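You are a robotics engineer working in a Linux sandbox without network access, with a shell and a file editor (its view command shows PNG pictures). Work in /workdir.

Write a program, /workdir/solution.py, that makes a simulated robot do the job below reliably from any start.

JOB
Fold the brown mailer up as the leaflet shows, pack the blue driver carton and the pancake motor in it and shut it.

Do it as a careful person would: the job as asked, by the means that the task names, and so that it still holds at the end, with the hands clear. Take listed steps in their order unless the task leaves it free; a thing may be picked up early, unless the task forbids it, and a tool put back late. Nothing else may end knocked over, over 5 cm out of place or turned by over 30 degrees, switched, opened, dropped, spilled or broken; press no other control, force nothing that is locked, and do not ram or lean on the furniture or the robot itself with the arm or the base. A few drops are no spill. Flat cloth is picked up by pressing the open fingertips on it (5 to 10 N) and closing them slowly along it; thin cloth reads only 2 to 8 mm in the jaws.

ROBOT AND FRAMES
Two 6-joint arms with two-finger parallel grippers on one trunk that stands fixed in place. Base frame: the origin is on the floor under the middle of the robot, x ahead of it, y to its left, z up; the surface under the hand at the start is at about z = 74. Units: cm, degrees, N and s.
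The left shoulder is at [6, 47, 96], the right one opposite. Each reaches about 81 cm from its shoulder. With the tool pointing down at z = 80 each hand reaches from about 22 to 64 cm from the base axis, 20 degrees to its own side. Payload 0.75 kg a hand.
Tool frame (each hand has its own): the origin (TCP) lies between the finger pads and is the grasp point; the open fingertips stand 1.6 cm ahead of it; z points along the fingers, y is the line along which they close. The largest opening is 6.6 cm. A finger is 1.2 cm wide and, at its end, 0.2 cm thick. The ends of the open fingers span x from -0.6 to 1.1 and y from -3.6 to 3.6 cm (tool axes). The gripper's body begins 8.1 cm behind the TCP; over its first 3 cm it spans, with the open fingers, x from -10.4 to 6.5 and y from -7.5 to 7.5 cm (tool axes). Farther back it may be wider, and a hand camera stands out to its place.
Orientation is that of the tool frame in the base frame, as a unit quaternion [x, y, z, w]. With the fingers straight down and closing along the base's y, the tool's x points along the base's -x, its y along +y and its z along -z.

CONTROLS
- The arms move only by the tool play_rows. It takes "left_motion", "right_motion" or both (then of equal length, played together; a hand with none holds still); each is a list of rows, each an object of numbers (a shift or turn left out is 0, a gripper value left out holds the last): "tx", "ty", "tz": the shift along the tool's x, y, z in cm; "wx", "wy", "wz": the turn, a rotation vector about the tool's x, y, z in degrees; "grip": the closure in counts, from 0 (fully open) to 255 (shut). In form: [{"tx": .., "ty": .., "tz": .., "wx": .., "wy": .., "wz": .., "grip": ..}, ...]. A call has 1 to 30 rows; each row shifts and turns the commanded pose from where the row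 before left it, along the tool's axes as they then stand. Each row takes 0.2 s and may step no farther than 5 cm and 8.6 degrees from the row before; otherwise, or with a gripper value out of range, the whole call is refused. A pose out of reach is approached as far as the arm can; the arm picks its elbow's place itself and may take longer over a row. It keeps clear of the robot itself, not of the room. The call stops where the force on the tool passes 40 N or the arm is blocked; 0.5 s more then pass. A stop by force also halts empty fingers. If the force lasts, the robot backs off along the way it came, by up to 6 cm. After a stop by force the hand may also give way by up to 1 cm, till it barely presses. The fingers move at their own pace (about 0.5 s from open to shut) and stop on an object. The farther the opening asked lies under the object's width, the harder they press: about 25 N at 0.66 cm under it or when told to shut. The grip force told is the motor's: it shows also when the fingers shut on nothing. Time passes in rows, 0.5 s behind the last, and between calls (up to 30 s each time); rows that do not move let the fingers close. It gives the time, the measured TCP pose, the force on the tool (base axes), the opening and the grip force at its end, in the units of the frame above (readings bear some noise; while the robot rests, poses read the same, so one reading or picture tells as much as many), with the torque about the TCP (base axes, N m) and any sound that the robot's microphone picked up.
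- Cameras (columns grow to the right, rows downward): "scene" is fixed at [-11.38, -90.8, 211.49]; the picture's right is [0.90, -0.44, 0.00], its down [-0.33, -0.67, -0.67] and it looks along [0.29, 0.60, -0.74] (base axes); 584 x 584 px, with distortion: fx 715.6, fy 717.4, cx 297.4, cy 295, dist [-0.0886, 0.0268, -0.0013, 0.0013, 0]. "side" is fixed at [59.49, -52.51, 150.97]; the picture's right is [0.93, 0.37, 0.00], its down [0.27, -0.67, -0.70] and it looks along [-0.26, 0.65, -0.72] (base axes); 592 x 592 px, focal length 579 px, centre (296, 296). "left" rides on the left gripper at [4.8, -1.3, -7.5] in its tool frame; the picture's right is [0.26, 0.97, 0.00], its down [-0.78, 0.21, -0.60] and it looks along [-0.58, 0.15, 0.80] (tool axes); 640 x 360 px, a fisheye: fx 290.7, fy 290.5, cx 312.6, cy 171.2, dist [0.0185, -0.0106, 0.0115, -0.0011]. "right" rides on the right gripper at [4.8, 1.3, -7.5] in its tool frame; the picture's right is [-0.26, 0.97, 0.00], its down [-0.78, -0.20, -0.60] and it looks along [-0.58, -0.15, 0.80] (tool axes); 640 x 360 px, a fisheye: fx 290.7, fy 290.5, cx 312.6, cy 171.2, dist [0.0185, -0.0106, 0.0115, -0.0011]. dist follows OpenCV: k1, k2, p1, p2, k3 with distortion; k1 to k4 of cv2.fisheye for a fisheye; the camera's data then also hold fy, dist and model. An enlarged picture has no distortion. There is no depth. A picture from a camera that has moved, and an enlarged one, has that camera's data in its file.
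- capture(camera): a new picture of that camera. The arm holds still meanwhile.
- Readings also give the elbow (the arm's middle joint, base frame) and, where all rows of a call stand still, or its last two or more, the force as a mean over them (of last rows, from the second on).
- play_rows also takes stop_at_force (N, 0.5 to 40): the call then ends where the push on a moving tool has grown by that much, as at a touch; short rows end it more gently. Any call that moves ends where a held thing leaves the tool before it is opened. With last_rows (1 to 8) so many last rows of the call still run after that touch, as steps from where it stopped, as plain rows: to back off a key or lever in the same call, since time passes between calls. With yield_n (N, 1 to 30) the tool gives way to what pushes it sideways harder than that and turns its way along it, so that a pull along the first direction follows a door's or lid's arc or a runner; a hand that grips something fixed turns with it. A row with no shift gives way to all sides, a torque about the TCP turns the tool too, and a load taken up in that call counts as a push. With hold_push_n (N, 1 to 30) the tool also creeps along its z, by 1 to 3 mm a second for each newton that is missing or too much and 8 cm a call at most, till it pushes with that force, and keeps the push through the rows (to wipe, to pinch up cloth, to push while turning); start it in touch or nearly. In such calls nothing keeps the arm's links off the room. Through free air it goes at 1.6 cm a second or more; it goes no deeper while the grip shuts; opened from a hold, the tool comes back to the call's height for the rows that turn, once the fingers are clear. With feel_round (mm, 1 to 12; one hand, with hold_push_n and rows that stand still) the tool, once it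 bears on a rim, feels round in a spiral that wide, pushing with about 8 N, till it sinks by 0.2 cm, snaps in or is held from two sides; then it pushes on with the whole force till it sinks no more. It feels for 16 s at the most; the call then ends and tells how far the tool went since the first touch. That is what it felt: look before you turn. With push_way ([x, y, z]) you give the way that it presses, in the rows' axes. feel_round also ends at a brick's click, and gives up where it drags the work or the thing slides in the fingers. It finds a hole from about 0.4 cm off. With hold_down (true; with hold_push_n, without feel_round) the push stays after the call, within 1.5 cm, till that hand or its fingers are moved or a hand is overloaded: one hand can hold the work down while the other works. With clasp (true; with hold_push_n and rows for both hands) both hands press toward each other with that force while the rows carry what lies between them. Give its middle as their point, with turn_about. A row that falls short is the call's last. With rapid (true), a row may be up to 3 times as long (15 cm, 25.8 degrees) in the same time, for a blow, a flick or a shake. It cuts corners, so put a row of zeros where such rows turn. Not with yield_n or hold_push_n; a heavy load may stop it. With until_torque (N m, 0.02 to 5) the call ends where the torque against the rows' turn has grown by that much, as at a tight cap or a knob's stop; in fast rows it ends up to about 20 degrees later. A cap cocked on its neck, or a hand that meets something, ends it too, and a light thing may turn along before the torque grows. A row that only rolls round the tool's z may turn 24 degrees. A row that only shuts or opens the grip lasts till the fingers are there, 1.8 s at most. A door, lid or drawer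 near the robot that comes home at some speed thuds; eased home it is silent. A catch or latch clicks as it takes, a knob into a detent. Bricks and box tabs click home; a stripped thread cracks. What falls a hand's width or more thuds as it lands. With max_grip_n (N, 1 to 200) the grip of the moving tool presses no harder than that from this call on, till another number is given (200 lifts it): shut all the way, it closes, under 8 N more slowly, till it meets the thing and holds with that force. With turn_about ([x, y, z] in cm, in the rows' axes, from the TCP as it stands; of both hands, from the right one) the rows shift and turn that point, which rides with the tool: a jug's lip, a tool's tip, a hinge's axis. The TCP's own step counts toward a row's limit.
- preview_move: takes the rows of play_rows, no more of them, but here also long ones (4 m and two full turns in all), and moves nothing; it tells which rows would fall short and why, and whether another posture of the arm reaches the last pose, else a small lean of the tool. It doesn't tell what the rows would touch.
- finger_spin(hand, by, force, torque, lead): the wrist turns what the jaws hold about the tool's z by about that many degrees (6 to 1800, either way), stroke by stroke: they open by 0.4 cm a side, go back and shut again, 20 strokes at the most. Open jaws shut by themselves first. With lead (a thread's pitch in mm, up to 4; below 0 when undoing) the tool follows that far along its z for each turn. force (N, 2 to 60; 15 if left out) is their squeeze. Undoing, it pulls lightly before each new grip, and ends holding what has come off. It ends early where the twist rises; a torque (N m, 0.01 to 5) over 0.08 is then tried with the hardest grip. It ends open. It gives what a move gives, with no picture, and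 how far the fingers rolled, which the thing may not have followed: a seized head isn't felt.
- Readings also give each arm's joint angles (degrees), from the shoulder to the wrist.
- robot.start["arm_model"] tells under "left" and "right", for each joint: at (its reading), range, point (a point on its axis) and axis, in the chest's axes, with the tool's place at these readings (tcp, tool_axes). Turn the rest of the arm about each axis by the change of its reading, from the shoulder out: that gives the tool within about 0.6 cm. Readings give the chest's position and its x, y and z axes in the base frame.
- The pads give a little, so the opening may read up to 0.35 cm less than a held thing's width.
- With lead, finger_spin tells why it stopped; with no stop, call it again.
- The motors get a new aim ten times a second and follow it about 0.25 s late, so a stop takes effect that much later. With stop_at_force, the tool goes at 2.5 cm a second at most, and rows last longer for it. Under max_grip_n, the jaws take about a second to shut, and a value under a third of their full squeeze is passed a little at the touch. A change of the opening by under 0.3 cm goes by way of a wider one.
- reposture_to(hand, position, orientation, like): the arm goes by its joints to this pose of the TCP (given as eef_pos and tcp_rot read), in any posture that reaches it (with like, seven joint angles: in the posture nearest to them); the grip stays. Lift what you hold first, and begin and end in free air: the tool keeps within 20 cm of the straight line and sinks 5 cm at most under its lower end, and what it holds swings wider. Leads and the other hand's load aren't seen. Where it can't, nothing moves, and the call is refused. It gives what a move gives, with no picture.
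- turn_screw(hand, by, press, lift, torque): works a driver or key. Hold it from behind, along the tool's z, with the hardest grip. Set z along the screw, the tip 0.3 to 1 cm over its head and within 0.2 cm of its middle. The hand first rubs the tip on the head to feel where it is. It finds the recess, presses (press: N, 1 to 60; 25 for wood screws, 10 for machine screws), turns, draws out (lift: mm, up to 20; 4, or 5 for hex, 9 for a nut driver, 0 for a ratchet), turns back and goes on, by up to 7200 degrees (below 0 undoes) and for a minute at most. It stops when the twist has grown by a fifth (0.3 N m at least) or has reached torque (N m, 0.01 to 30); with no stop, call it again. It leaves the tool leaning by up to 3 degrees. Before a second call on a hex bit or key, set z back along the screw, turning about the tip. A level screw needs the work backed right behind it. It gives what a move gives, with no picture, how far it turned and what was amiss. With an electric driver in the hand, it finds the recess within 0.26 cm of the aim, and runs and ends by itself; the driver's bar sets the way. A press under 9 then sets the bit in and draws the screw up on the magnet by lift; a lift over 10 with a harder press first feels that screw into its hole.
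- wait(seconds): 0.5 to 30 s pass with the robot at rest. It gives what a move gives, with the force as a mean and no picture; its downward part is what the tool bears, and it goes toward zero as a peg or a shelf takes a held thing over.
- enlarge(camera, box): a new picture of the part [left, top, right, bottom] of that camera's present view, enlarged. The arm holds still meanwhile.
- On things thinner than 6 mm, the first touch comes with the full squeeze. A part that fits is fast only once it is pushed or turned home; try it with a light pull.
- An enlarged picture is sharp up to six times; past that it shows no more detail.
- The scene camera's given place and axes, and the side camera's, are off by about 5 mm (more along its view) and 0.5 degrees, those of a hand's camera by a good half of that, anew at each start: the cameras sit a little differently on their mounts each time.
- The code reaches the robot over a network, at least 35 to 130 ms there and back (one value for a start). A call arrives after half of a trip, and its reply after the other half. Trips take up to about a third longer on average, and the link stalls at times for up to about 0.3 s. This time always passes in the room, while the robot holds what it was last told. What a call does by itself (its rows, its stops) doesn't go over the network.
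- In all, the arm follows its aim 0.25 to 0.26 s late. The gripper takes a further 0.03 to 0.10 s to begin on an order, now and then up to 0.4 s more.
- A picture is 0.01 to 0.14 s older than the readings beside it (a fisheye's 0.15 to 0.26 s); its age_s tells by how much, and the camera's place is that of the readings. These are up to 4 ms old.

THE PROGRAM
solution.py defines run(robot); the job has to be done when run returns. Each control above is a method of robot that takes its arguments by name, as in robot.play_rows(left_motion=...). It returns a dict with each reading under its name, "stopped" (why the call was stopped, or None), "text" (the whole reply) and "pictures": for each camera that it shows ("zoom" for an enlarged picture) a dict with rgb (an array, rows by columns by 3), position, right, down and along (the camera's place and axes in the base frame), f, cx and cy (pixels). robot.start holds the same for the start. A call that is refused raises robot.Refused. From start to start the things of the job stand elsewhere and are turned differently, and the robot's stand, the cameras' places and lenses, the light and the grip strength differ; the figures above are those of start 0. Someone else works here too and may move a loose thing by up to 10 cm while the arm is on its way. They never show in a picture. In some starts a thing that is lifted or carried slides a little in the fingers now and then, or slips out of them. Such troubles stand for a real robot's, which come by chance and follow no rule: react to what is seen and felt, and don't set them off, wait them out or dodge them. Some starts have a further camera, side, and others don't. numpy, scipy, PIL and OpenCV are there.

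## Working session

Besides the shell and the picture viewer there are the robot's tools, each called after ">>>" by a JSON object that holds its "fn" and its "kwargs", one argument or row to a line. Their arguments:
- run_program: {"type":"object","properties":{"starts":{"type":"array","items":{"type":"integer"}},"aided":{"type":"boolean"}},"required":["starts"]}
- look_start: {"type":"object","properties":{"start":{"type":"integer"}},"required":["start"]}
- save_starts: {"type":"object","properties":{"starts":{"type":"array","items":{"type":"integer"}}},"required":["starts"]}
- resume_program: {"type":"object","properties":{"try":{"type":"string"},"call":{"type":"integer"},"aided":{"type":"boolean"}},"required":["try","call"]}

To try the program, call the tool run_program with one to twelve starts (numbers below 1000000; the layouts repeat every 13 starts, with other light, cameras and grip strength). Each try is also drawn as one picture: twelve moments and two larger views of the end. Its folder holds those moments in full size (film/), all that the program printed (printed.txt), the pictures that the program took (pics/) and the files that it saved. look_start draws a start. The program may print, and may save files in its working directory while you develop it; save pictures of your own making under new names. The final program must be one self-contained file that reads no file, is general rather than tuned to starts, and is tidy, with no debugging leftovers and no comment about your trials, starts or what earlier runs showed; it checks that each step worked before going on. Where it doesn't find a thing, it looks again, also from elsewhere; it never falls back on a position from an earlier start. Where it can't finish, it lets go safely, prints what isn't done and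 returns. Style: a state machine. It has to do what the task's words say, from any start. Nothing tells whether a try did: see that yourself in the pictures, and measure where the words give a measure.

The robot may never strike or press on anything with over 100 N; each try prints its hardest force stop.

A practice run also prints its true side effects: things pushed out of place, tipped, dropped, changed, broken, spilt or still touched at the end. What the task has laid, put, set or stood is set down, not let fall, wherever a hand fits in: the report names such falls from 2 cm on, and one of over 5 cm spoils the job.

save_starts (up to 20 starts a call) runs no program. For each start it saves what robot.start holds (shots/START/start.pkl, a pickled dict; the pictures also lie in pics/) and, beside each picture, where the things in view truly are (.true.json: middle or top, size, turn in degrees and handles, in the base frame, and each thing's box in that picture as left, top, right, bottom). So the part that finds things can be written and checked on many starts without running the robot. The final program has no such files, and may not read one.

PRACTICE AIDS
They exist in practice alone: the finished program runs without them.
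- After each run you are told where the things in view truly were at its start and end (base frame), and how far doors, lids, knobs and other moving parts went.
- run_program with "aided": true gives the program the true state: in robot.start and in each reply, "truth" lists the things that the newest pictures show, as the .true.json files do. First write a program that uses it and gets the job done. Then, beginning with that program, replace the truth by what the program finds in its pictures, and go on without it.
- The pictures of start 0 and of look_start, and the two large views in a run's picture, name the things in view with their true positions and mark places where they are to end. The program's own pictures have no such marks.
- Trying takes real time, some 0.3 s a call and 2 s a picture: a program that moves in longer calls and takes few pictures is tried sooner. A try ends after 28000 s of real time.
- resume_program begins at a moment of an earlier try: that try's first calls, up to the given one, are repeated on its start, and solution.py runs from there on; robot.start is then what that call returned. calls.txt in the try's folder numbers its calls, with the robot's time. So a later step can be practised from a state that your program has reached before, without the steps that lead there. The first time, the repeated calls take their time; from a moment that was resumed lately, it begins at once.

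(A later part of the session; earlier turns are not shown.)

>>> {"fn": "run_program", "kwargs": {
  "starts": [0,4,7,8],
  "aided": true
}}

```text
start 0: the program ran to its end; ended at 380 s after 175 calls; force stops 0; side effects: none; picture: runs/088_start0/film.png
truly, at the start (base frame, cm): brown mailer middle [34.3, 14.3, 74.1], turned -93.0 degrees; blue driver carton middle [31.2, 41.9, 74.9], turned -10.0 degrees; brown mailer inside top [34.7, 14.3, 74.3], turned -93.0 degrees; pancake motor middle [42.0, -20.8, 74.9], turned -80.0 degrees; brown mailer right front ear middle [24.6, 2.7, 74.1], turned to -0.0 degrees (shut 90.0, open 0.0); brown mailer right outer wall middle [33.5, 1.3, 74.1], turned to -0.0 degrees (shut 90.0, open 0.0); brown mailer right wall top middle [33.3, -2.2, 74.1], turned to 0.0 degrees (shut 90.0, open 0.0); brown mailer right inner wall middle [33.1, -5.6, 74.1], turned to 0.0 degrees (shut 90.0, open 0.0); brown mailer right back ear middle [42.4, 1.6, 74.1], turned to 0.0 degrees (shut 90.0, open 0.0); brown mailer front wall middle [25.3, 14.8, 74.1], turned to 0.0 degrees (shut 90.0, open 0.0); brown mailer back wall middle [43.3, 13.7, 74.1], turned to -0.0 degrees (shut 90.0, open 0.0); brown mailer left inner wall middle [35.5, 34.2, 74.1], turned to 0.0 degrees (shut 90.0, open 0.0); brown mailer left back ear middle [43.9, 25.8, 74.1], turned to 0.0 degrees (shut 90.0, open 0.0); brown mailer left wall top middle [35.3, 30.7, 74.1], turned to 0.0 degrees (shut 90.0, open 0.0); brown mailer left outer wall middle [35.1, 27.3, 74.1], turned to -0.0 degrees (shut 90.0, open 0.0); brown mailer right lid wing middle [51.6, 2.2, 74.1], turned to 0.0 degrees (shut 90.0, open 0.0)
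truly, at the end (base frame, cm): brown mailer middle [35.3, 8.5, 74.1], turned -68.0 degrees; blue driver carton middle [42.1, 47.0, 74.9], turned 0.0 degrees; brown mailer inside top [35.7, 8.6, 74.3], turned -68.0 degrees; pancake motor middle [46.9, -33.9, 74.9], turned -79.0 degrees; brown mailer left wall top middle [29.2, 23.8, 74.2], turned to -0.1 degrees (shut 90.0, open 0.0); brown mailer left inner wall middle [27.9, 26.9, 74.2], turned to 0.1 degrees (shut 90.0, open 0.0); brown mailer right wall top middle [41.5, -6.8, 74.2], turned to -0.1 degrees (shut 90.0, open 0.0); brown mailer right inner wall middle [42.8, -10.0, 74.2], turned to 0.1 degrees (shut 90.0, open 0.0); brown mailer left outer wall middle [30.5, 20.5, 74.2], turned to 0.0 degrees (shut 90.0, open 0.0); brown mailer right outer wall middle [40.2, -3.6, 74.2], turned to 0.0 degrees (shut 90.0, open 0.0); brown mailer right front ear middle [31.6, -6.1, 74.2], turned to 0.0 degrees (shut 90.0, open 0.0); brown mailer left front ear middle [22.5, 16.4, 74.2], turned to 0.0 degrees (shut 90.0, open 0.0); brown mailer left back ear middle [39.1, 23.0, 74.2], turned to -0.0 degrees (shut 90.0, open 0.0); brown mailer right back ear middle [48.1, 0.6, 74.2], turned to -0.0 degrees (shut 90.0, open 0.0); brown mailer front wall middle [27.0, 5.1, 74.2], turned to 0.1 degrees (shut 90.0, open 0.0); brown mailer back wall middle [43.8, 11.9, 74.2], turned to 0.8 degrees (shut 90.0, open 0.0)
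truly, parts that move: brown mailer right front ear turns from 90 (shut) to 0 (open) degrees: -0 at the start, -0 to -0 on the way, 0 at the end; brown mailer right outer wall turns from 90 (shut) to 0 (open) degrees: -0 at the start, -0 to 0.1 on the way, 0 at the end; brown mailer right wall top turns from 90 (shut) to 0 (open) degrees: 0 at the start, -0.2 to 0 on the way, -0.1 at the end; brown mailer right inner wall turns from 90 (shut) to 0 (open) degrees: 0 at the start, 0 to 0.2 on the way, 0.1 at the end; brown mailer right back ear turns from 90 (shut) to 0 (open) degrees: 0 at the start, 0 to 0 on the way, -0 at the end; brown mailer front wall turns from 90 (shut) to 0 (open) degrees: 0 at the start, 0 to 0.1 on the way, 0.1 at the end; brown mailer back wall turns from 90 (shut) to 0 (open) degrees: -0 at the start, -0 to 4.8 on the way, 0.8 at the end; brown mailer left inner wall turns from 90 (shut) to 0 (open) degrees: 0 at the start, 0 to 0.3 on the way, 0.1 at the end

start 4: the program ran to its end; ended at 382 s after 175 calls; force stops 0; side effects: none; picture: runs/088_start4/film.png
truly, at the start (base frame, cm): brown mailer middle [34.3, 14.2, 74.1], turned -115.0 degrees; blue driver carton middle [27.7, 45.6, 74.9], turned 10.0 degrees; brown mailer inside top [34.7, 14.0, 74.3], turned -115.0 degrees; pancake motor middle [36.5, -21.3, 74.9], turned -85.0 degrees; brown mailer left front ear middle [31.3, 28.9, 74.1], turned to -0.0 degrees (shut 90.0, open 0.0); brown mailer right back ear middle [37.3, -0.6, 74.1], turned to 0.0 degrees (shut 90.0, open 0.0); brown mailer left wall top middle [41.3, 29.1, 74.1], turned to 0.0 degrees (shut 90.0, open 0.0); brown mailer left inner wall middle [42.7, 32.2, 74.1], turned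 to 0.0 degrees (shut 90.0, open 0.0); brown mailer right outer wall middle [28.8, 2.4, 74.1], turned to -0.0 degrees (shut 90.0, open 0.0); brown mailer left outer wall middle [39.8, 25.9, 74.1], turned to -0.0 degrees (shut 90.0, open 0.0); brown mailer right wall top middle [27.3, -0.8, 74.1], turned to 0.0 degrees (shut 90.0, open 0.0); brown mailer right inner wall middle [25.9, -3.9, 74.1], turned to 0.0 degrees (shut 90.0, open 0.0); brown mailer right lid wing middle [46.0, -3.5, 74.1], turned to 0.0 degrees (shut 90.0, open 0.0); brown mailer back wall middle [42.5, 10.3, 74.1], turned to -0.0 degrees (shut 90.0, open 0.0); brown mailer front wall middle [26.1, 18.0, 74.1], turned to 0.0 degrees (shut 90.0, open 0.0); brown mailer right front ear middle [21.1, 6.9, 74.1], turned to -0.0 degrees (shut 90.0, open 0.0)
truly, at the end (base frame, cm): brown mailer middle [35.6, 8.9, 74.2], turned -67.0 degrees; blue driver carton middle [27.7, 45.6, 74.9], turned 10.0 degrees; brown mailer inside top [35.9, 9.1, 74.3], turned -67.0 degrees; pancake motor middle [46.9, -33.8, 74.9], turned -84.0 degrees; brown mailer left wall top middle [29.1, 24.1, 74.2], turned to -0.1 degrees (shut 90.0, open 0.0); brown mailer left inner wall middle [27.8, 27.2, 74.2], turned to 0.1 degrees (shut 90.0, open 0.0); brown mailer right wall top middle [42.0, -6.3, 74.2], turned to -0.1 degrees (shut 90.0, open 0.0); brown mailer right inner wall middle [43.4, -9.4, 74.2], turned to 0.1 degrees (shut 90.0, open 0.0); brown mailer left outer wall middle [30.5, 20.9, 74.2], turned to 0.0 degrees (shut 90.0, open 0.0); brown mailer right outer wall middle [40.6, -3.0, 74.2], turned to 0.0 degrees (shut 90.0, open 0.0); brown mailer left front ear middle [22.6, 16.6, 74.2], turned to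 0.0 degrees (shut 90.0, open 0.0); brown mailer right front ear middle [32.1, -5.7, 74.2], turned to 0.1 degrees (shut 90.0, open 0.0); brown mailer left back ear middle [39.0, 23.6, 74.2], turned to 0.0 degrees (shut 90.0, open 0.0); brown mailer right back ear middle [48.5, 1.3, 74.2], turned to 0.0 degrees (shut 90.0, open 0.0); brown mailer left lid wing middle [47.3, 25.9, 76.6], turned to 1.3 degrees (shut 90.0, open 0.0); brown mailer right lid wing middle [56.0, 5.6, 76.5], turned to 0.0 degrees (shut 90.0, open 0.0)
truly, parts that move: brown mailer left front ear turns from 90 (shut) to 0 (open) degrees: -0 at the start, -0 to -0 on the way, 0 at the end; brown mailer right back ear turns from 90 (shut) to 0 (open) degrees: 0 at the start, 0 to 0 on the way, 0 at the end; brown mailer left wall top turns from 90 (shut) to 0 (open) degrees: 0 at the start, -0.3 to 0 on the way, -0.1 at the end; brown mailer left inner wall turns from 90 (shut) to 0 (open) degrees: 0 at the start, 0 to 0.4 on the way, 0.1 at the end; brown mailer right outer wall turns from 90 (shut) to 0 (open) degrees: -0 at the start, -0 to -0 on the way, 0 at the end; brown mailer left outer wall turns from 90 (shut) to 0 (open) degrees: -0 at the start, -0 to -0 on the way, 0 at the end; brown mailer right wall top turns from 90 (shut) to 0 (open) degrees: 0 at the start, -0.2 to 0 on the way, -0.1 at the end; brown mailer right inner wall turns from 90 (shut) to 0 (open) degrees: 0 at the start, 0 to 0.2 on the way, 0.1 at the end

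start 7: the program ran to its end; ended at 363 s after 166 calls; force stops 0; side effects: none; picture: runs/088_start7/film.png
truly, at the start (base frame, cm): brown mailer middle [30.1, 9.2, 74.1], turned -80.0 degrees; blue driver carton middle [46.9, 43.0, 74.9], turned -20.0 degrees; brown mailer inside top [30.5, 9.3, 74.3], turned -80.0 degrees; pancake motor middle [35.3, -25.2, 74.9], turned -84.0 degrees; brown mailer left lid wing middle [45.8, 23.3, 74.1], turned to 0.0 degrees (shut 90.0, open 0.0); brown mailer right outer wall middle [32.4, -3.6, 74.1], turned to -0.0 degrees (shut 90.0, open 0.0); brown mailer right front ear middle [23.5, -4.3, 74.1], turned to -0.0 degrees (shut 90.0, open 0.0); brown mailer right wall top middle [33.0, -7.0, 74.1], turned to 0.0 degrees (shut 90.0, open 0.0); brown mailer left back ear middle [36.7, 22.7, 74.1], turned to 0.0 degrees (shut 90.0, open 0.0); brown mailer right inner wall middle [33.7, -10.4, 74.1], turned to 0.0 degrees (shut 90.0, open 0.0); brown mailer front wall middle [21.2, 7.6, 74.1], turned to 0.0 degrees (shut 90.0, open 0.0); brown mailer right back ear middle [41.0, -1.1, 74.1], turned to 0.0 degrees (shut 90.0, open 0.0); brown mailer left inner wall middle [26.5, 28.8, 74.1], turned to 0.0 degrees (shut 90.0, open 0.0); brown mailer left wall top middle [27.2, 25.4, 74.1], turned to 0.0 degrees (shut 90.0, open 0.0); brown mailer back wall middle [39.0, 10.8, 74.1], turned to -0.0 degrees (shut 90.0, open 0.0); brown mailer left outer wall middle [27.8, 22.0, 74.1], turned to -0.0 degrees (shut 90.0, open 0.0)
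truly, at the end (base frame, cm): brown mailer middle [35.4, 8.8, 74.2], turned -67.0 degrees; blue driver carton middle [46.9, 43.0, 74.9], turned -20.0 degrees; brown mailer inside top [35.7, 8.9, 74.3], turned -67.0 degrees; pancake motor middle [46.8, -34.2, 74.9], turned -84.0 degrees; brown mailer left wall top middle [29.1, 24.0, 74.2], turned to -0.1 degrees (shut 90.0, open 0.0); brown mailer left inner wall middle [27.7, 27.2, 74.2], turned to 0.1 degrees (shut 90.0, open 0.0); brown mailer right wall top middle [41.7, -6.4, 74.2], turned to -0.1 degrees (shut 90.0, open 0.0); brown mailer right inner wall middle [43.0, -9.6, 74.2], turned to 0.1 degrees (shut 90.0, open 0.0); brown mailer left outer wall middle [30.4, 20.8, 74.2], turned to 0.0 degrees (shut 90.0, open 0.0); brown mailer right outer wall middle [40.3, -3.2, 74.2], turned to 0.0 degrees (shut 90.0, open 0.0); brown mailer left front ear middle [22.5, 16.6, 74.2], turned to 0.0 degrees (shut 90.0, open 0.0); brown mailer right front ear middle [31.8, -5.8, 74.2], turned to 0.0 degrees (shut 90.0, open 0.0); brown mailer left back ear middle [38.9, 23.4, 74.5], turned to 0.0 degrees (shut 90.0, open 0.0); brown mailer right back ear middle [48.2, 1.0, 74.5], turned to 0.0 degrees (shut 90.0, open 0.0); brown mailer left lid wing middle [47.2, 25.6, 77.3], turned to 1.4 degrees (shut 90.0, open 0.0); brown mailer right lid wing middle [55.7, 5.3, 77.3], turned to -0.0 degrees (shut 90.0, open 0.0)
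truly, parts that move: brown mailer left lid wing turns from 90 (shut) to 0 (open) degrees: 0 at the start, 0 to 6.7 on the way, 1.4 at the end; brown mailer right outer wall turns from 90 (shut) to 0 (open) degrees: -0 at the start, -0 to -0 on the way, 0 at the end; brown mailer right front ear turns from 90 (shut) to 0 (open) degrees: -0 at the start, -0 to -0 on the way, 0 at the end; brown mailer right wall top turns from 90 (shut) to 0 (open) degrees: 0 at the start, -0.2 to 0 on the way, -0.1 at the end; brown mailer left back ear turns from 90 (shut) to 0 (open) degrees: 0 at the start, 0 to 0 on the way, 0 at the end; brown mailer right inner wall turns from 90 (shut) to 0 (open) degrees: 0 at the start, 0 to 0.2 on the way, 0.1 at the end; brown mailer front wall turns from 90 (shut) to 0 (open) degrees: 0 at the start, 0 to 0.1 on the way, 0.1 at the end; brown mailer right back ear turns from 90 (shut) to 0 (open) degrees: 0 at the start, 0 to 0 on the way, 0 at the end

start 8: the program ran to its end; ended at 416 s after 196 calls; force stops 0; side effects: none; picture: runs/088_start8/film.png
truly, at the start (base frame, cm): brown mailer middle [36.7, 10.2, 74.1], turned -70.0 degrees; blue driver carton middle [34.6, 44.5, 74.9], turned 2.0 degrees; brown mailer inside top [37.1, 10.4, 74.3], turned -70.0 degrees; pancake motor middle [28.2, -18.1, 74.9], turned -72.0 degrees; brown mailer right front ear middle [32.5, -4.2, 74.1], turned to -0.0 degrees (shut 90.0, open 0.0); brown mailer right outer wall middle [41.2, -2.0, 74.1], turned to 0.0 degrees (shut 90.0, open 0.0); brown mailer right wall top middle [42.4, -5.2, 74.2], turned to -0.0 degrees (shut 90.0, open 0.0); brown mailer right inner wall middle [43.6, -8.4, 74.2], turned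 to 0.0 degrees (shut 90.0, open 0.0); brown mailer front wall middle [28.2, 7.1, 74.1], turned to 0.0 degrees (shut 90.0, open 0.0); brown mailer left lid wing middle [49.8, 26.8, 74.2], turned to 0.0 degrees (shut 90.0, open 0.0); brown mailer right back ear middle [49.3, 2.0, 74.2], turned to 0.0 degrees (shut 90.0, open 0.0); brown mailer left back ear middle [40.9, 24.7, 74.1], turned to 0.0 degrees (shut 90.0, open 0.0); brown mailer back wall middle [45.2, 13.4, 74.1], turned to -0.0 degrees (shut 90.0, open 0.0); brown mailer left inner wall middle [29.8, 28.9, 74.1], turned to 0.0 degrees (shut 90.0, open 0.0); brown mailer left wall top middle [31.0, 25.7, 74.1], turned to -0.0 degrees (shut 90.0, open 0.0); brown mailer left outer wall middle [32.2, 22.4, 74.1], turned to -0.0 degrees (shut 90.0, open 0.0)
truly, at the end (base frame, cm): brown mailer middle [35.5, 8.2, 74.2], turned -66.0 degrees; blue driver carton middle [34.6, 44.5, 74.9], turned 2.0 degrees; brown mailer inside top [35.9, 8.4, 74.3], turned -66.0 degrees; pancake motor middle [46.0, -34.6, 74.9], turned -72.0 degrees; brown mailer left wall top middle [28.9, 23.3, 74.2], turned to -0.2 degrees (shut 90.0, open 0.0); brown mailer left inner wall middle [27.6, 26.4, 74.2], turned to 0.2 degrees (shut 90.0, open 0.0); brown mailer right wall top middle [42.1, -6.9, 74.2], turned to -0.1 degrees (shut 90.0, open 0.0); brown mailer right inner wall middle [43.5, -10.1, 74.2], turned to 0.0 degrees (shut 90.0, open 0.0); brown mailer left outer wall middle [30.3, 20.1, 74.2], turned to 0.0 degrees (shut 90.0, open 0.0); brown mailer right outer wall middle [40.7, -3.7, 74.2], turned to 0.0 degrees (shut 90.0, open 0.0); brown mailer left front ear middle [22.5, 15.7, 74.2], turned to 0.0 degrees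 (shut 90.0, open 0.0); brown mailer right front ear middle [32.2, -6.5, 74.2], turned to 0.0 degrees (shut 90.0, open 0.0); brown mailer left back ear middle [38.8, 22.9, 74.2], turned to 0.1 degrees (shut 90.0, open 0.0); brown mailer right back ear middle [48.5, 0.6, 74.2], turned to 0.0 degrees (shut 90.0, open 0.0); brown mailer front wall middle [27.2, 4.6, 74.2], turned to 0.1 degrees (shut 90.0, open 0.0); brown mailer back wall middle [43.8, 11.8, 74.2], turned to 0.7 degrees (shut 90.0, open 0.0)
truly, parts that move: brown mailer right front ear turns from 90 (shut) to 0 (open) degrees: -0 at the start, -0 to 0.1 on the way, 0 at the end; brown mailer right outer wall turns from 90 (shut) to 0 (open) degrees: 0 at the start, -0.1 to 0 on the way, 0 at the end; brown mailer right wall top turns from 90 (shut) to 0 (open) degrees: -0 at the start, -0.2 to -0 on the way, -0.1 at the end; brown mailer right inner wall turns from 90 (shut) to 0 (open) degrees: 0 at the start, 0 to 0.3 on the way, 0 at the end; brown mailer front wall turns from 90 (shut) to 0 (open) degrees: 0 at the start, 0 to 0.1 on the way, 0.1 at the end; brown mailer left lid wing turns from 90 (shut) to 0 (open) degrees: 0 at the start, 0 to 1.4 on the way, 0.2 at the end; brown mailer right back ear turns from 90 (shut) to 0 (open) degrees: 0 at the start, 0 to 0.1 on the way, 0 at the end; brown mailer left back ear turns from 90 (shut) to 0 (open) degrees: 0 at the start, 0 to 0.1 on the way, 0.1 at the end
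```

```bash
cd /workdir; cut -c1-220 runs/088_start0/out.txt; cut -c1-220 runs/088_start7/out.txt | tail -32
```

```text
--- finding the mailer 1
cal [34.1  14.2  -3.01] [0.66 0.27 1.33 1.16 1.17 0.89 1.3  0.65 0.84 0.69 2.05 0.71 0.7  0.5  1.67 0.39] 
 [-0.99 -0.56  0.1   2.63  1.29 -5.7  -0.09 -0.21  0.14  0.03 -0.49  0.08  0.   -0.04  0.02  0.01  0.14  0.23 -0.13  0.66  0.02] 
 [ 1.22  0.13 -0.17 -2.48 -0.84  1.88 -0.18 -0.14 -0.09 -0.05 -0.08  0.03  0.   -0.   -0.02 -0.01 -0.13 -0.11 -0.01 -0.08  0.02]
--- moving the pancake motor aside 1
hover pancake motor [ 42.09 -20.84   0.  ] [ 42.31 -20.97   0.  ]
gap 4.7
gap 4.71
--- moving the driver carton aside 1
hover driver carton [30.95 41.9  -9.69] [30.94 42.02 -9.46]
gap 4.43
gap 4.43
[52 83s 165r] LOOK1 [34.11 14.21 -3.04] d[ 0.01  0.01 -0.03] err[ 0.01  0.01 -0.03] fit 536/623/20 
--- placing the blank 1
astray ['left'] [array([-0.12, -0.21, -0.64])]
[63 108s 220r] LOOK2 [35.26  8.74 21.57] d[ 0.46  0.74 -2.43] err[0.06 0.04 0.59] fit 539/625/24 
--- creasing the back wall 1
[66 117s] pressed [ 0.2  -0.63  0.44] | r e=[0.13 0.18 0.14] F=[-3 -6 20]
[70 124s] pressed [23.5  10.34  0.12] | l e=[0.05 0.18 0.13] F=[ 3 -1 10]
[71 128s] at edge [22.76  9.86  0.35] | l e=[0.1  0.03 0.24] F=[ 6  6 -3]
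[72 131s] started [22.63  9.91  2.37] | l e=[0.1  0.07 0.27] F=[16  0 -4]
[73 136s] top | l e=[-1.3  -1.74 -0.47] F=[ 6 -6 -5]
[79 146s 282r] LOOK3 [35.26  8.69 21.66] d[ 0.01 -0.05  0.09] err[ 0.07 -0.01  0.67] fit 528/616/27 B=1
--- creasing the back wall 2
[82 156s] pressed [ 0.13 -0.59  0.43] | r e=[0.08 0.12 0.13] F=[ 0 -2 20]
[86 162s] pressed [23.44 10.27  0.14] | l e=[0.01 0.11 0.15] F=[-8  4  9]
[87 166s] at edge [22.76  9.89  0.31] | l e=[0.08 0.06 0.18] F=[ 7  5 -6]
[88 169s] started [22.63  9.89  2.34] | l e=[0.11 0.06 0.23] F=[16 -1 -5]
[89 175s] top | l e=[-1.45 -1.76 -0.4 ] F=[ 6 -6 -4]
[95 185s 347r] LOOK4 [35.29  8.67 21.75] d[ 0.02 -0.02  0.09] err[0.09 0.07 0.76] fit 528/617/26 B=1
--- creasing the back wall 3
[98 195s] pressed [ 0.15 -0.56  0.44] | r e=[0.11 0.1  0.13] F=[-2 -3 18]
[102 201s] pressed [23.12 10.32  0.15] | l e=[-0.25 -0.    0.16] F=[-4  2 13]
[103 205s] at edge [22.75  9.79  0.26] | l e=[ 0.12 -0.04  0.12] F=[17  1 -5]
[104 208s] started [22.61  9.79  2.39] | l e=[ 0.12 -0.04  0.26] F=[15 -1 -4]
[105 214s] top | l e=[-1.32 -1.7  -0.52] F=[ 6 -6 -4]
[111 224s 414r] LOOK5 [35.31  8.6  21.85] d[ 0.02 -0.07  0.1 ] err[0.11 0.   0.87] fit 529/619/25 B=1
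--- creasing the back wall 4
[114 233s] pressed [ 0.19 -0.6   0.45] | r e=[0.13 0.15 0.15] F=[ 0 -1 19]
[118 240s] pressed [23.42 10.14  0.14] | l e=[ 0.05 -0.03  0.15] F=[-10   4  10]
[119 244s] at edge [22.69  9.9   0.44] | l e=[0.02 0.05 0.32] F=[ 5  6 -4]
[120 247s] started [22.56  9.93  2.41] | l e=[0.01 0.07 0.29] F=[16  0 -4]
[121 253s] top | l e=[-1.32 -1.68 -0.45] F=[ 6 -6 -5]
[127 263s 480r] LOOK6 [35.27  8.53 22.02] d[-0.04 -0.07  0.17] err[0.07 0.03 0.03] fit 526/617/25 B=1
--- creasing the back wall 5
[130 273s] pressed [ 0.23 -0.59  0.44] | r e=[0.17 0.16 0.13] F=[ 2  3 19]
[134 280s] pressed [23.29 10.3   0.14] | l e=[-0.13  0.07  0.15] F=[-9  4 10]
[135 284s] at edge [22.76  9.78  0.34] | l e=[ 0.13 -0.04  0.23] F=[16  0 -5]
[136 287s] started [22.66  9.79  2.21] | l e=[ 0.18 -0.03  0.11] F=[15  0 -5]
[137 292s] top | l e=[-1.19 -1.88 -0.31] F=[ 6 -6 -5]
[143 302s 543r] LOOK7 [35.25  8.49 22.13] d[-0.02 -0.04  0.11] err[ 0.05 -0.01  0.14] fit 528/619/26 B=1
--- creasing the back wall 6
[146 312s] pressed [ 0.11 -0.73  0.44] | r e=[0.01 0.25 0.14] F=[ 2 -1 20]
[150 318s] pressed [23.18 10.36  0.15] | l e=[-0.24  0.07  0.16] F=[-11   5  12]
[151 322s] at edge [22.85  9.8   0.17] | l e=[0.21 0.01 0.04] F=[11  3 -5]
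[152 325s] started [22.75  9.8   2.14] | l e=[0.25 0.03 0.04] F=[15  0 -5]
[153 331s] top | l e=[-1.16 -1.79 -0.44] F=[ 5 -6 -4]
[159 341s 608r] LOOK8 [35.3   8.55 22.08] d[ 0.05  0.06 -0.05] err[0.11 0.05 0.1 ] fit 529/619/25 B=1
--- creasing the back wall 7
[162 350s] pressed [ 0.2  -0.63  0.45] | r e=[0.13 0.18 0.14] F=[ 4  6 16]
[166 357s] pressed [23.31 10.3   0.17] | l e=[-0.09  0.07  0.19] F=[-7  3 10]
[167 361s] at edge [22.71  9.74  0.26] | l e=[ 0.12 -0.11  0.1 ] F=[11  4 -5]
[168 364s] started [22.6   9.77  2.19] | l e=[ 0.14 -0.07  0.06] F=[13  1 -4]
[169 370s] top | l e=[-1.32 -1.82 -0.36] F=[ 7 -6 -4]
[175 380s 675r] LOOK9 [35.21  8.4  22.36] d[-0.09 -0.15  0.28] err[ 0.11 -0.    0.37] fit 525/615/24 B=1
--- creasing the back wall 8
GAVE UP creasing the back wall 379.7 675
[96 196s] top | l e=[-0.67 -0.41 -0.44] F=[ 7 -1 -4]
[102 206s 396r] LOOK5 [34.79  8.53 23.03] d[ 0.08  0.07 -0.06] err[-0.05 -0.01 -0.41] fit 533/663/12 B=8
--- creasing the back wall 4
[105 216s] pressed [-0.   -0.62  0.42] | r e=[-0.05  0.1   0.12] F=[-1 -1 20]
[109 223s] pressed [23.46 10.23 -0.02] | l e=[ 0.03  0.09 -0.01] F=[-7  3  6]
[110 227s] at edge [22.59  9.77  0.25] | l e=[-0.03 -0.11  0.29] F=[10  4 -4]
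[111 230s] started [22.32  9.77  2.1 ] | l e=[-0.14 -0.19  0.16] F=[13  1 -4]
[112 235s] top | l e=[-0.77 -0.52 -0.41] F=[ 7 -3 -4]
[118 245s 465r] LOOK6 [34.89  8.68 22.93] d[ 0.1   0.15 -0.1 ] err[-0.05 -0.06 -0.51] fit 532/667/13 B=7
--- creasing the back wall 5
[121 255s] pressed [ 0.01 -0.71  0.43] | r e=[-0.08  0.19  0.13] F=[ 0 -3 20]
[125 262s] pressed [23.56 10.2  -0.01] | l e=[ 0.14  0.09 -0.  ] F=[-1  1  6]
[126 266s] at edge [22.55  9.77  0.19] | l e=[-0.06 -0.13  0.22] F=[11  4 -2]
[127 269s] started [22.25  9.75  2.11] | l e=[-0.2  -0.22  0.16] F=[14  1 -2]
[128 274s] top | l e=[-0.82 -0.54 -0.49] F=[ 7 -3 -5]
[134 285s 537r] LOOK7 [34.96  8.79 22.83] d[ 0.07  0.11 -0.1 ] err[ 0.02 -0.05 -0.61] fit 536/669/12 B=6
--- creasing the back wall 6
[137 294s] pressed [ 0.1  -0.65  0.42] | r e=[0.03 0.16 0.12] F=[ 3  3 20]
[141 301s] pressed [23.54 10.21 -0.03] | l e=[ 0.12  0.09 -0.03] F=[ 3 -1  8]
[142 305s] at edge [22.5   9.74  0.23] | l e=[-0.1  -0.17  0.28] F=[ 7  5 -2]
[143 308s] started [22.24  9.78  2.16] | l e=[-0.22 -0.21  0.23] F=[14  0 -3]
[144 313s] top | l e=[-0.82 -0.54 -0.47] F=[ 8 -3 -4]
[150 324s 606r] LOOK8 [35.01  8.83 22.77] d[ 0.05  0.04 -0.06] err[-0.03 -0.02 -0.67] fit 533/670/13 B=6
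--- creasing the back wall 7
[153 333s] pressed [ 0.06 -0.65  0.42] | r e=[-0.    0.16  0.12] F=[ 3  3 20]
[157 340s] pressed [23.34 10.33 -0.02] | l e=[-0.11  0.12 -0.02] F=[-8  3  8]
[158 344s] at edge [22.59  9.74  0.22] | l e=[-0.02 -0.13  0.26] F=[ 8  4 -3]
[159 347s] started [22.34  9.75  2.1 ] | l e=[-0.1  -0.21  0.15] F=[13  0 -3]
[160 352s] top | l e=[-0.77 -0.62 -0.44] F=[ 7 -2 -5]
[166 362s 676r] LOOK9 [35.11  8.9  22.64] d[ 0.1   0.08 -0.13] err[-0.03 -0.04 -0.8 ] fit 531/667/12 B=6
--- creasing the back wall 8
GAVE UP creasing the back wall 362.5 676
```

```bash
cd /workdir && cut -c1-200 runs/088_start7/out.txt | sed -n 2,32p; echo; cut -c1-200 runs/088_start4/out.txt | grep -E 'top|LOOK'; cut -c1-200 runs/088_start8/out.txt | grep -E 'top|LOOK|started|hover|cal'; grep -n "def hook" -A50 src_old1/40_job.py
```

```text
cal [29.84  9.3  10.44] [1.34 0.56 0.75 0.77 0.44 0.39 1.83 1.27 0.32 0.96 1.07 0.81 0.69 0.53 0.9  0.7 ] 
 [ 0.31 -0.04 -0.23 -1.71  1.33  0.98 -0.25 -0.08 -0.18 -0.28 -0.05  0.   -0.01  0.01  0.01  0.   -0.14  0.06  0.04  0.41 -0.01] 
 [ 0.75  0.51  0.39 -2.02 -0.35  0.19  0.03  0.21 -0.26 -0.14 -0.03 -0.02  0.   -0.   -0.03 -0.    0.14  0.06 -0.05 -0.57  0.01]
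--- moving the pancake motor aside 1
hover pancake motor [ 35.06 -25.19   0.  ] [ 35.28 -25.22   0.  ]
gap 4.68
gap 4.68
[44 67s 144r] LOOK1 [29.84  9.32 10.44] d[-0.    0.01 -0.  ] err[-0.    0.01 -0.  ] fit 579/675/11 
--- placing the blank 1
astray ['right'] [array([ 0.03,  0.18, -0.63])]
[54 90s 192r] LOOK2 [34.61  8.31 23.13] d[-0.19  0.31 -0.87] err[-0.04 -0.03 -0.31] fit 612/701/13 
--- creasing the back wall 1
[57 99s] pressed [ 0.02 -0.72  0.42] | r e=[-0.07  0.2   0.12] F=[-1 -2 20]
[61 106s] pressed [23.34 10.15 -0.01] | l e=[-0.05 -0.03 -0.  ] F=[-8  3  8]
[62 110s] at edge [22.85 10.    0.17] | l e=[0.12 0.2  0.19] F=[ 9  6 -5]
[63 113s] started [22.73 10.01  2.15] | l e=[0.15 0.18 0.18] F=[16  1 -3]
[64 118s] top | l e=[-1.39 -1.62 -0.31] F=[ 6 -6 -4]
[70 129s 260r] LOOK3 [34.71  8.39 23.08] d[ 0.1   0.08 -0.04] err[ 0.06 -0.05 -0.35] fit 547/681/9 B=4
--- creasing the back wall 2
[73 138s] pressed [ 0.06 -0.6   0.43] | r e=[0.01 0.1  0.13] F=[ 1 -3 18]
[77 145s] pressed [23.4  10.2  -0.01] | l e=[-0.01  0.02 -0.02] F=[ 0 -1  7]
[78 149s] at edge [22.65  9.75  0.18] | l e=[ 0.03 -0.1   0.2 ] F=[ 8  5 -4]
[79 152s] started [22.49  9.77  2.14] | l e=[-0.   -0.1   0.18] F=[15  1 -3]
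[80 158s] top | l e=[-0.54 -0.37 -0.35] F=[ 8 -1 -4]
[86 168s 324r] LOOK4 [34.72  8.46 23.09] d[0.01 0.07 0.01] err[-0.03 -0.08 -0.35] fit 529/663/12 B=9 Rbe=-3(-3)
--- creasing the back wall 3
[89 177s] pressed [ 0.11 -0.6   0.43] | r e=[0.06 0.13 0.13] F=[ 0  1 20]
[93 184s] pressed [23.43 10.23 -0.02] | l e=[ 0.01  0.07 -0.01] F=[-1  2  6]
[94 188s] at edge [22.59  9.81  0.25] | l e=[-0.03 -0.09  0.28] F=[14  2 -4]
[95 191s] started [22.36  9.82  2.13] | l e=[-0.11 -0.14  0.17] F=[14  0 -2]
[96 196s] top | l e=[-0.67 -0.41 -0.44] F=[ 7 -1 -4]

[42 64s 135r] LOOK1 [ 34.28  13.76 -24.74] d[0.   0.02 0.05] err[0.   0.02 0.05] fit 447/569/63 
[53 94s 205r] LOOK2 [35.15  8.26 21.33] d[ 0.35  0.26 -2.67] err[0.06 0.02 0.13] fit 507/640/25 
[63 112s 235r] LOOK3 [35.32  8.19 23.28] d[ 0.52  0.19 -0.72] err[0.03 0.05 0.07] fit 503/644/26 
[73 140s] top | l e=[-1.42 -1.77 -0.43] F=[ 6 -7 -4]
[79 150s 301r] LOOK4 [35.4   8.32 23.24] d[ 0.08  0.12 -0.04] err[0.01 0.08 0.03] fit 473/636/23 B=0
[89 178s] top | l e=[-0.72 -0.6  -0.49] F=[ 8 -1 -4]
[95 188s 367r] LOOK5 [35.41  8.33 23.23] d[ 0.01  0.01 -0.  ] err[ 0.01 -0.01  0.03] fit 417/605/23 B=5 Rbe=-3(-3)
[105 216s] top | l e=[-0.97 -0.98 -0.59] F=[ 8 -5 -4]
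[111 227s 438r] LOOK6 [35.44  8.34 23.22] d[ 0.03  0.01 -0.01] err[-0.05  0.    0.01] fit 420/602/23 B=3
[121 255s] top | l e=[-1.07 -1.   -0.53] F=[ 7 -5 -4]
[127 266s 511r] LOOK7 [35.51  8.39 23.22] d[ 0.07  0.05 -0.  ] err[0.01 0.05 0.01] fit 431/609/23 B=1
[137 294s] top | l e=[-0.98 -1.05 -0.54] F=[ 6 -4 -5]
[143 304s 578r] LOOK8 [35.52  8.45 23.21] d[ 0.02  0.06 -0.01] err[0.03 0.01 0.  ] fit 426/609/23 B=1
[153 333s] top | l e=[-0.93 -1.06 -0.59] F=[ 8 -4 -4]
[159 343s 651r] LOOK9 [35.58  8.51 23.17] d[ 0.06  0.06 -0.04] err[-0.02  0.07 -0.04] fit 431/610/23 B=0
[169 372s] top | l e=[-1.02 -1.05 -0.58] F=[ 6 -4 -5]
[175 382s 718r] LOOK10 [35.57  8.47 23.22] d[-0.   -0.04  0.05] err[-0.02  0.03  0.02] fit 432/611/22 B=0
cal [36.85 10.61 20.8 ] [1.2  0.63 1.23 0.92 0.99 0.6  1.38 1.14 1.6  1.03 1.11 0.74 1.31 1.59 1.35 0.67] 
hover pancake motor [ 28.67 -17.83   0.  ] [ 28.81 -17.94   0.  ]
[44 71s 151r] LOOK1 [36.87 10.6  20.79] d[ 0.02 -0.02 -0.  ] err[ 0.02 -0.02 -0.  ] fit 612/697/9 
[54 91s 192r] LOOK2 [35.76  9.13 22.32] d[ 0.96  1.13 -1.68] err[-0.   -0.07 -0.48] fit 615/703/10 
[64 110s 225r] LOOK3 [35.63  8.89 21.93] d[ 0.83  0.89 -2.07] err[ 0.06 -0.1   0.13] fit 617/703/9 
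[74 128s 257r] LOOK4 [35.65  8.58 22.89] d[ 0.85  0.58 -1.11] err[ 0.08 -0.02  0.09] fit 614/700/9 
[84 147s 289r] LOOK5 [35.62  8.5  23.42] d[ 0.82  0.5  -0.58] err[ 0.04 -0.1  -0.38] fit 612/702/9 
[93 169s] started [22.84 10.1   2.1 ] | l e=[0.21 0.33 0.19] F=[16  1 -5]
[94 175s] top | l e=[-1.38 -1.71 -0.42] F=[ 7 -6 -4]
[100 185s 353r] LOOK6 [35.67  8.59 23.38] d[ 0.05  0.09 -0.04] err[-0.   -0.11 -0.41] fit 609/699/10 B=0
[109 208s] started [22.74  9.88  2.17] | l e=[0.19 0.08 0.23] F=[16  0 -5]
[110 213s] top | l e=[-1.44 -1.66 -0.48] F=[ 6 -7 -4]
[116 223s 419r] LOOK7 [35.71  8.59 23.45] d[0.04 0.   0.07] err[ 0.03 -0.   -0.35] fit 606/700/10 B=1
[125 246s] started [22.67  9.96  2.15] | l e=[0.11 0.11 0.2 ] F=[17  0 -4]
[126 252s] top | l e=[-1.35 -1.7  -0.49] F=[ 6 -7 -4]
[132 262s 486r] LOOK8 [35.64  8.44 23.72] d[-0.06 -0.15  0.27] err[ 0.07 -0.06 -0.07] fit 609/699/9 B=1
[141 285s] started [22.7  10.13  1.99] | l e=[0.08 0.29 0.06] F=[16  1 -5]
[142 290s] top | l e=[-1.42 -1.78 -0.52] F=[ 6 -5 -4]
[148 300s 552r] LOOK9 [35.66  8.46 23.85] d[0.01 0.02 0.13] err[-0.02 -0.04  0.06] fit 610/697/11 B=1
[157 323s] started [22.91 10.12  1.97] | l e=[0.26 0.36 0.06] F=[16  0 -5]
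[158 329s] top | l e=[-1.45 -1.68 -0.61] F=[ 6 -6 -4]
[164 339s 621r] LOOK10 [35.72  8.55 23.88] d[0.06 0.09 0.03] err[ 0.04 -0.05  0.08] fit 607/698/9 B=1
[173 362s] started [22.74 10.01  1.99] | l e=[0.14 0.2  0.07] F=[17  0 -4]
[174 367s] top | l e=[-1.48 -1.74 -0.56] F=[ 6 -6 -5]
[180 377s 685r] LOOK11 [35.68  8.45 24.06] d[-0.04 -0.1   0.18] err[ 0.   -0.04 -0.73] fit 614/698/10 B=0
[189 400s] started [22.82 10.    2.1 ] | l e=[0.23 0.22 0.16] F=[16  2 -3]
[190 406s] top | l e=[-1.33 -1.77 -0.51] F=[ 7 -6 -4]
[196 416s 753r] LOOK12 [35.71  8.53 24.06] d[ 0.03  0.08 -0.  ] err[ 0.04 -0.07 -0.74] fit 603/693/8 B=0
52:    def hook(self, hand, pivot, axis, edge, heading, follow, force=8):
53-        """Start a flat flap by friction: a fingertip slides along the table into its edge, pushes on it and goes up.
54-
55-        Gives the poses along the flap's arc, in which the hand turns with it for follow degrees.
56-        """
57-        pivot, outward, edge = vec(*pivot, 0), vec(cos(heading), sin(heading), 0), vec(*edge, 0)
58-        attitude, finger = turn(8 * np.cross(UP, outward)) @ tilt(spin=heading - 78), pad(WIDE) - (0.5, 0, 0)
59-        start = edge + 0.8 * outward
60-
61-        def raised(angle, out=0, push=force):
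62-            Q = turn(axis * angle)
63-            return self.way(hand, pivot + Q @ (edge + out * outward - pivot), turn(axis * min(angle, follow)) @ attitude, finger,
64-                            push=Q @ (min(1, angle / 15) * UP / 5 - outward) * push)
65-
66-        self.go(hand, self.way(hand, start + 4 * UP, attitude, finger, OPEN), 4, free=True, swing=True)
67-        edge[2] = self.press(hand, start, attitude, 2, finger)
68-        self.go(hand, [self.way(hand, edge, attitude, finger, push=-down * UP - inward * outward)
69-                       for down, inward in ((1, 2), (3, force), (0, force))], 0.12, rest=1)
70-        self.show(f'at edge {self.where(hand, finger)}')
71-        self.go(hand, raised(np.degrees(2 / np.linalg.norm(np.cross(axis, edge - pivot)))), 0.15)
72-        self.show(f'started {self.where(hand, finger)}')
73-        return raised
74-
75-    def crease_back(self):
76-        self.hold("right", (0, -0.5), tilt(25, 14), 15, brace=3)
77-        top = 42
78-        raised = self.hook("left", (5.9, 0), PANELS["back"].axis, (22.65, 9.9), 19.5, top)
79-        self.go("left", [raised(a) for a in np.linspace(11, top, 7)], 0.8, rest=5)
80-        self.go("left", [raised(0.8 * top, 0, 4), raised(0.55 * top, 0, 2), raised(0.45 * top, 1, 0), raised(top, 2, 0)], 1.5, free=True)
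81-        self.lift(["right"], 8)
82-        self.look('creased')
83-
84-    def front_wall(self):
85-        hand, finger, v = "right", pad(-WIDE), 7.0
86-
87-        def arc(angle, r, along=0):
88-            attitude = tilt(np.interp(angle, (70, 150), (6, 28)), np.interp(angle, (0, 40, 100, 150), (20, 22, 10, 2)), -90)
89-            return self.way(hand, vec(-5.9 - r * cos(angle), v, r * sin(angle)), attitude, finger, push=along * vec(sin(angle), 0, cos(angle)))
90-
91-        bend = self.box.angles["back"]
92-        self.move({hand: arc(15, 9)._replace(grip=OPEN), "left": self.way("left", (14, 2, 7), tilt(15, 5), grip=SHUT)}, 4, free=True, swing=True)
93-        self.go("left", self.way("left", (14, 2, 1 + 8 * sin(bend)), tilt(15, 5)), free=True)
94-        self.go("left", [self.way("left", (14, 2, CARD), tilt(15, 5), push=-f * UP) for f in (0, 6)], 0.6)
95-        self.peek('pinned', (-3, 0, 2), 14, hs=HANDS)
96-        reach = 6.2 - 8.4 * sin(min(bend, 13) - 2.3)
97-        self.go(hand, [arc(3, 7.2), arc(3, reach)], 1, rest=1)
98-        self.peek(f'under {self.where(hand, finger)}', (-7, -7, 2), 10, hs=HANDS)
99-        self.lift(["left"], 6)
100-        self.peek('let go', (-7, -7, 2), 10, hs=HANDS)
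101-        spot, attitude = vec(3, -3, CARD), tilt(40, -14)
102-        self.go("left", [self.way("left", spot + 5 * UP, attitude), self.way("left", spot + 1.5 * UP, attitude)], free=True)
```

View /workdir/runs/088_start0/film.png

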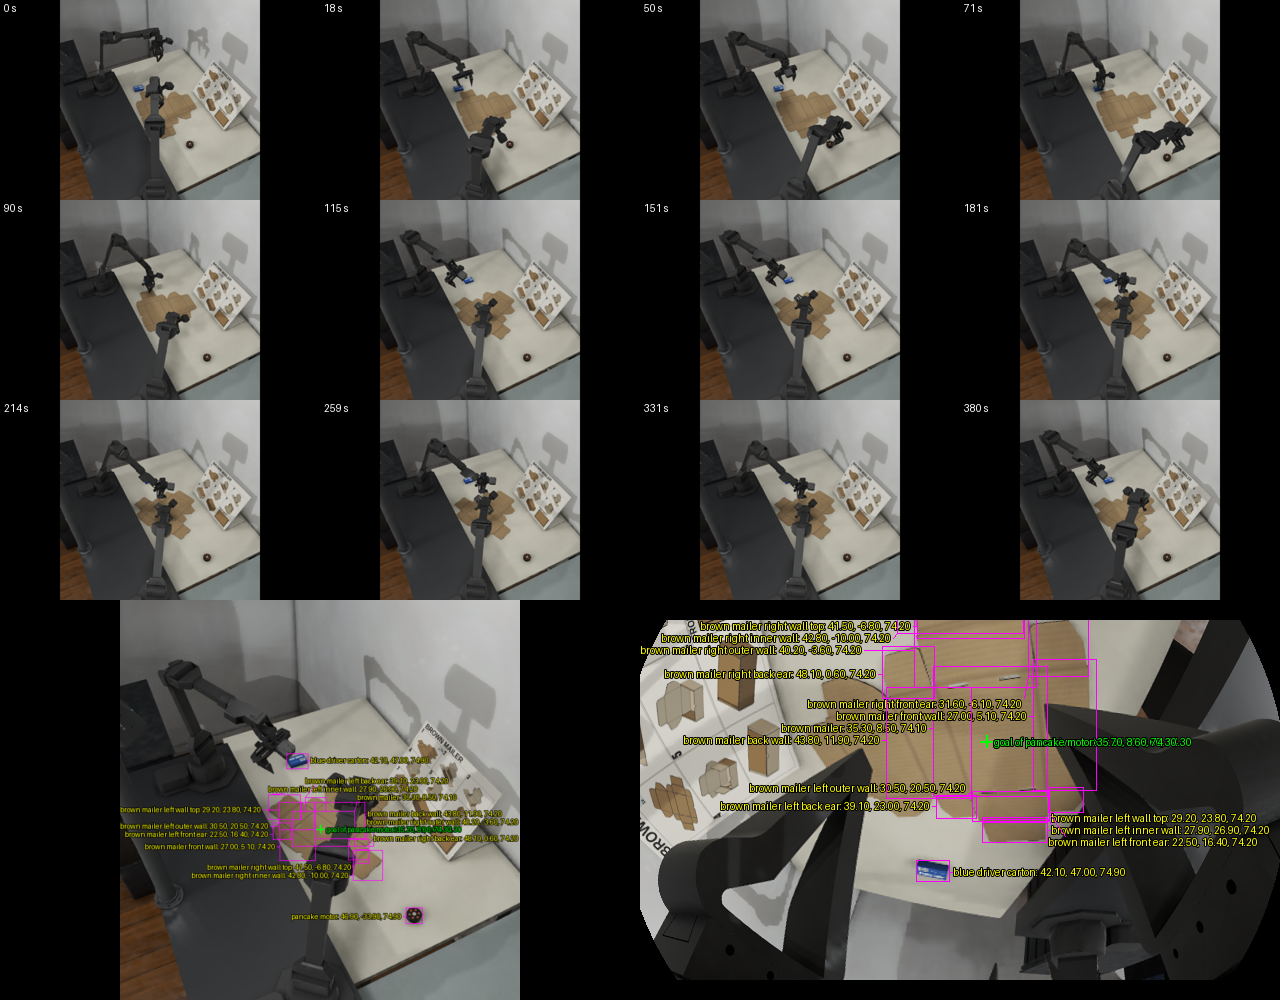

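```bash
cd /workdir && grep -H -E "at edge|started|creased|pressed \[2[23]" runs/0[0-7]*/out.txt runs/08[0-6]*/out.txt | cut -c6-230 | head -70
```

```text
043_start7/out.txt:[8 45s] pressed [23.39 10.33 -0.  ] | l e=[ 0.03  0.02 -0.  ] F=[ 1 -2  9] 
044_start7/out.txt:[8 45s] pressed [23.36 10.31 -0.02] | l e=[ 0.02 -0.01 -0.01] F=[ 4 -3 11] 
045_start7/out.txt:[8 45s] pressed [23.36 10.27 -0.02] | l e=[ 0.01 -0.04 -0.02] F=[ 2 -1  8] 
046_start7/out.txt:[9 46s] pressed [23.35 10.39 -0.04] | l e=[-0.02  0.05 -0.05] F=[ 2  0 10] 
046_start7/out.txt:[17 59s] pressed [23.37 10.43  0.  ] | l e=[-0.03  0.11  0.  ] F=[-1  0  8] 
046_start7/out.txt:[29 79s] pressed [23.33 10.47 -0.04] | l e=[-0.07  0.12 -0.03] F=[2 0 9] 
046_start7/out.txt:[37 92s] pressed [23.34 10.35  0.05] | l e=[-0.02  0.02  0.05] F=[-11   3   7] 
046_start7/out.txt:[45 105s] pressed [23.36 10.41 -0.02] | l e=[-0.03  0.08 -0.03] F=[1 0 8] 
046_start7/out.txt:[53 116s] pressed [23.44 10.34 -0.02] | l e=[ 0.08  0.04 -0.02] F=[ 4 -2 10] 
046_start7/out.txt:[65 136s] pressed [23.44 10.4  -0.01] | l e=[ 0.03  0.12 -0.01] F=[ 0 -1  7] 
046_start7/out.txt:[77 156s] pressed [23.42 10.29  0.01] | l e=[0.05 0.02 0.02] F=[-5  2  5] 
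046_start7/out.txt:[89 176s] pressed [23.35 10.37 -0.  ] | l e=[-0.03  0.06  0.01] F=[-6  2  5] 
046_start7/out.txt:[97 189s] pressed [23.49 10.26  0.02] | l e=[0.13 0.   0.02] F=[ 4 -1  7] 
046_start7/out.txt:[104 200s] pressed [23.26 10.4  -0.02] | l e=[-0.1   0.02 -0.02] F=[-2  1  8] 
046_start7/out.txt:[111 209s] pressed [23.37 10.49  0.  ] | l e=[-0.05  0.15  0.  ] F=[-8  4  7] 
047_start7/out.txt:[8 44s] pressed [23.5  10.09 -0.01] | l e=[ 0.12 -0.02  0.  ] F=[ 3 -3  7] 
047_start7/out.txt:[14 57s] creased | box [35.1, 8.5, 74.2] 24.0 t0 B=4.2
047_start7/out.txt:[21 68s] pressed [23.46 10.17 -0.01] | l e=[ 0.06  0.02 -0.02] F=[ 0 -1  7] 
047_start7/out.txt:[27 80s] creased | box [35.0, 8.3, 74.2] 24.0 t0 B=7.1
053_start7/out.txt:[9 258s] at edge [-0.99 22.99  0.05] | l e=[-0.04 -0.03 -0.03] F=[-3 11  5] | r e=[-0.02  0.13  0.15] F=[-4 -7 20] 
055_start7/out.txt:[9 258s] at edge [-0.89 23.13  0.08] | l e=[ 0.07  0.11 -0.01] F=[-3 11  5] | r e=[0.04 0.11 0.15] F=[-3 -6 21] 
055_start7/out.txt:[10 260s] started [-0.88 22.87  2.08] | l e=[0.12 0.19 0.05] F=[-5 14  4] | r e=[0.04 0.11 0.15] F=[-3 -6 21] 
056_start7/out.txt:[9 258s] at edge [-1.16 23.4   0.07] | l e=[-0.13  0.38 -0.04] F=[-10  16   7] | r e=[0.02 0.08 0.15] F=[-4 -6 22] 
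056_start7/out.txt:[10 261s] started [-0.94 23.11  2.  ] | l e=[ 0.06  0.42 -0.05] F=[-2 11 -5] | r e=[0.09 0.06 0.18] F=[-3 -6 22] 
057_start7/out.txt:[9 258s] at edge [ 0.24 23.12  0.04] | l e=[-0.16  0.1  -0.05] F=[-8 14  5] | r e=[0.02 0.08 0.15] F=[-3 -6 21] 
057_start7/out.txt:[10 261s] started [ 0.42 22.83  1.97] | l e=[-0.    0.14 -0.08] F=[-1  9 -5] | r e=[0.05 0.06 0.15] F=[-3 -6 21] 
058_start7/out.txt:[9 258s] at edge [ 0.25 23.01  0.05] | l e=[-0.18 -0.01 -0.02] F=[-7 13  4] | r e=[-0.    0.07  0.15] F=[-3 -5 23] 
058_start7/out.txt:[10 261s] started [ 0.29 22.72  2.05] | l e=[-0.13  0.02  0.01] F=[-2 10 -5] | r e=[-0.    0.06  0.15] F=[-3 -4 23] 
059_start7/out.txt:[28 303s] at edge [ 0.3  23.    0.07] | l e=[0.04 0.02 0.18] F=[-2  3 22] | r e=[-0.12  0.02  0.01] F=[ -6 -13   5] 
059_start7/out.txt:[29 306s] started [ 0.47 22.78  1.88] | l e=[0.08 0.06 0.18] F=[-2  5 23] | r e=[ 0.05 -0.09 -0.12] F=[ 1 -9 -6] 
072_start7/out.txt:[22 330s] at edge [ 0.26 23.03  0.07] | l e=[-0.01 -0.24  0.2 ] F=[-4  7 24] | r e=[-0.15 -0.01  0.01] F=[ -4 -12   7] 
072_start7/out.txt:[23 334s] started [ 0.38 22.76  2.04] | l e=[ 0.01 -0.23  0.2 ] F=[-4  8 26] | r e=[-0.02  0.08  0.03] F=[-1 -9 -6] 
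075_start7/out.txt:[112 327s] at edge [ 0.29 23.    0.05] | l e=[-0.05 -0.1   0.18] F=[-1  3 23] | r e=[-0.13  0.01  0.01] F=[ -6 -14   6] 
075_start7/out.txt:[113 331s] started [ 0.33 22.78  1.89] | l e=[-0.05 -0.09  0.19] F=[-1  3 23] | r e=[-0.08 -0.09 -0.1 ] F=[-1 -7 -6] 
079_start7/out.txt:[14 436s] at edge [ 0.25 22.9   0.06] | l e=[-0.16 -0.11 -0.01] F=[-2  8  4] | r e=[ 0.   -0.04  0.16] F=[-3 -5 23] 
079_start7/out.txt:[15 439s] started [ 0.34 22.71  1.89] | l e=[-0.07  0.02 -0.15] F=[-1  8 -6] | r e=[ 0.03 -0.05  0.16] F=[-3 -6 23] 
```

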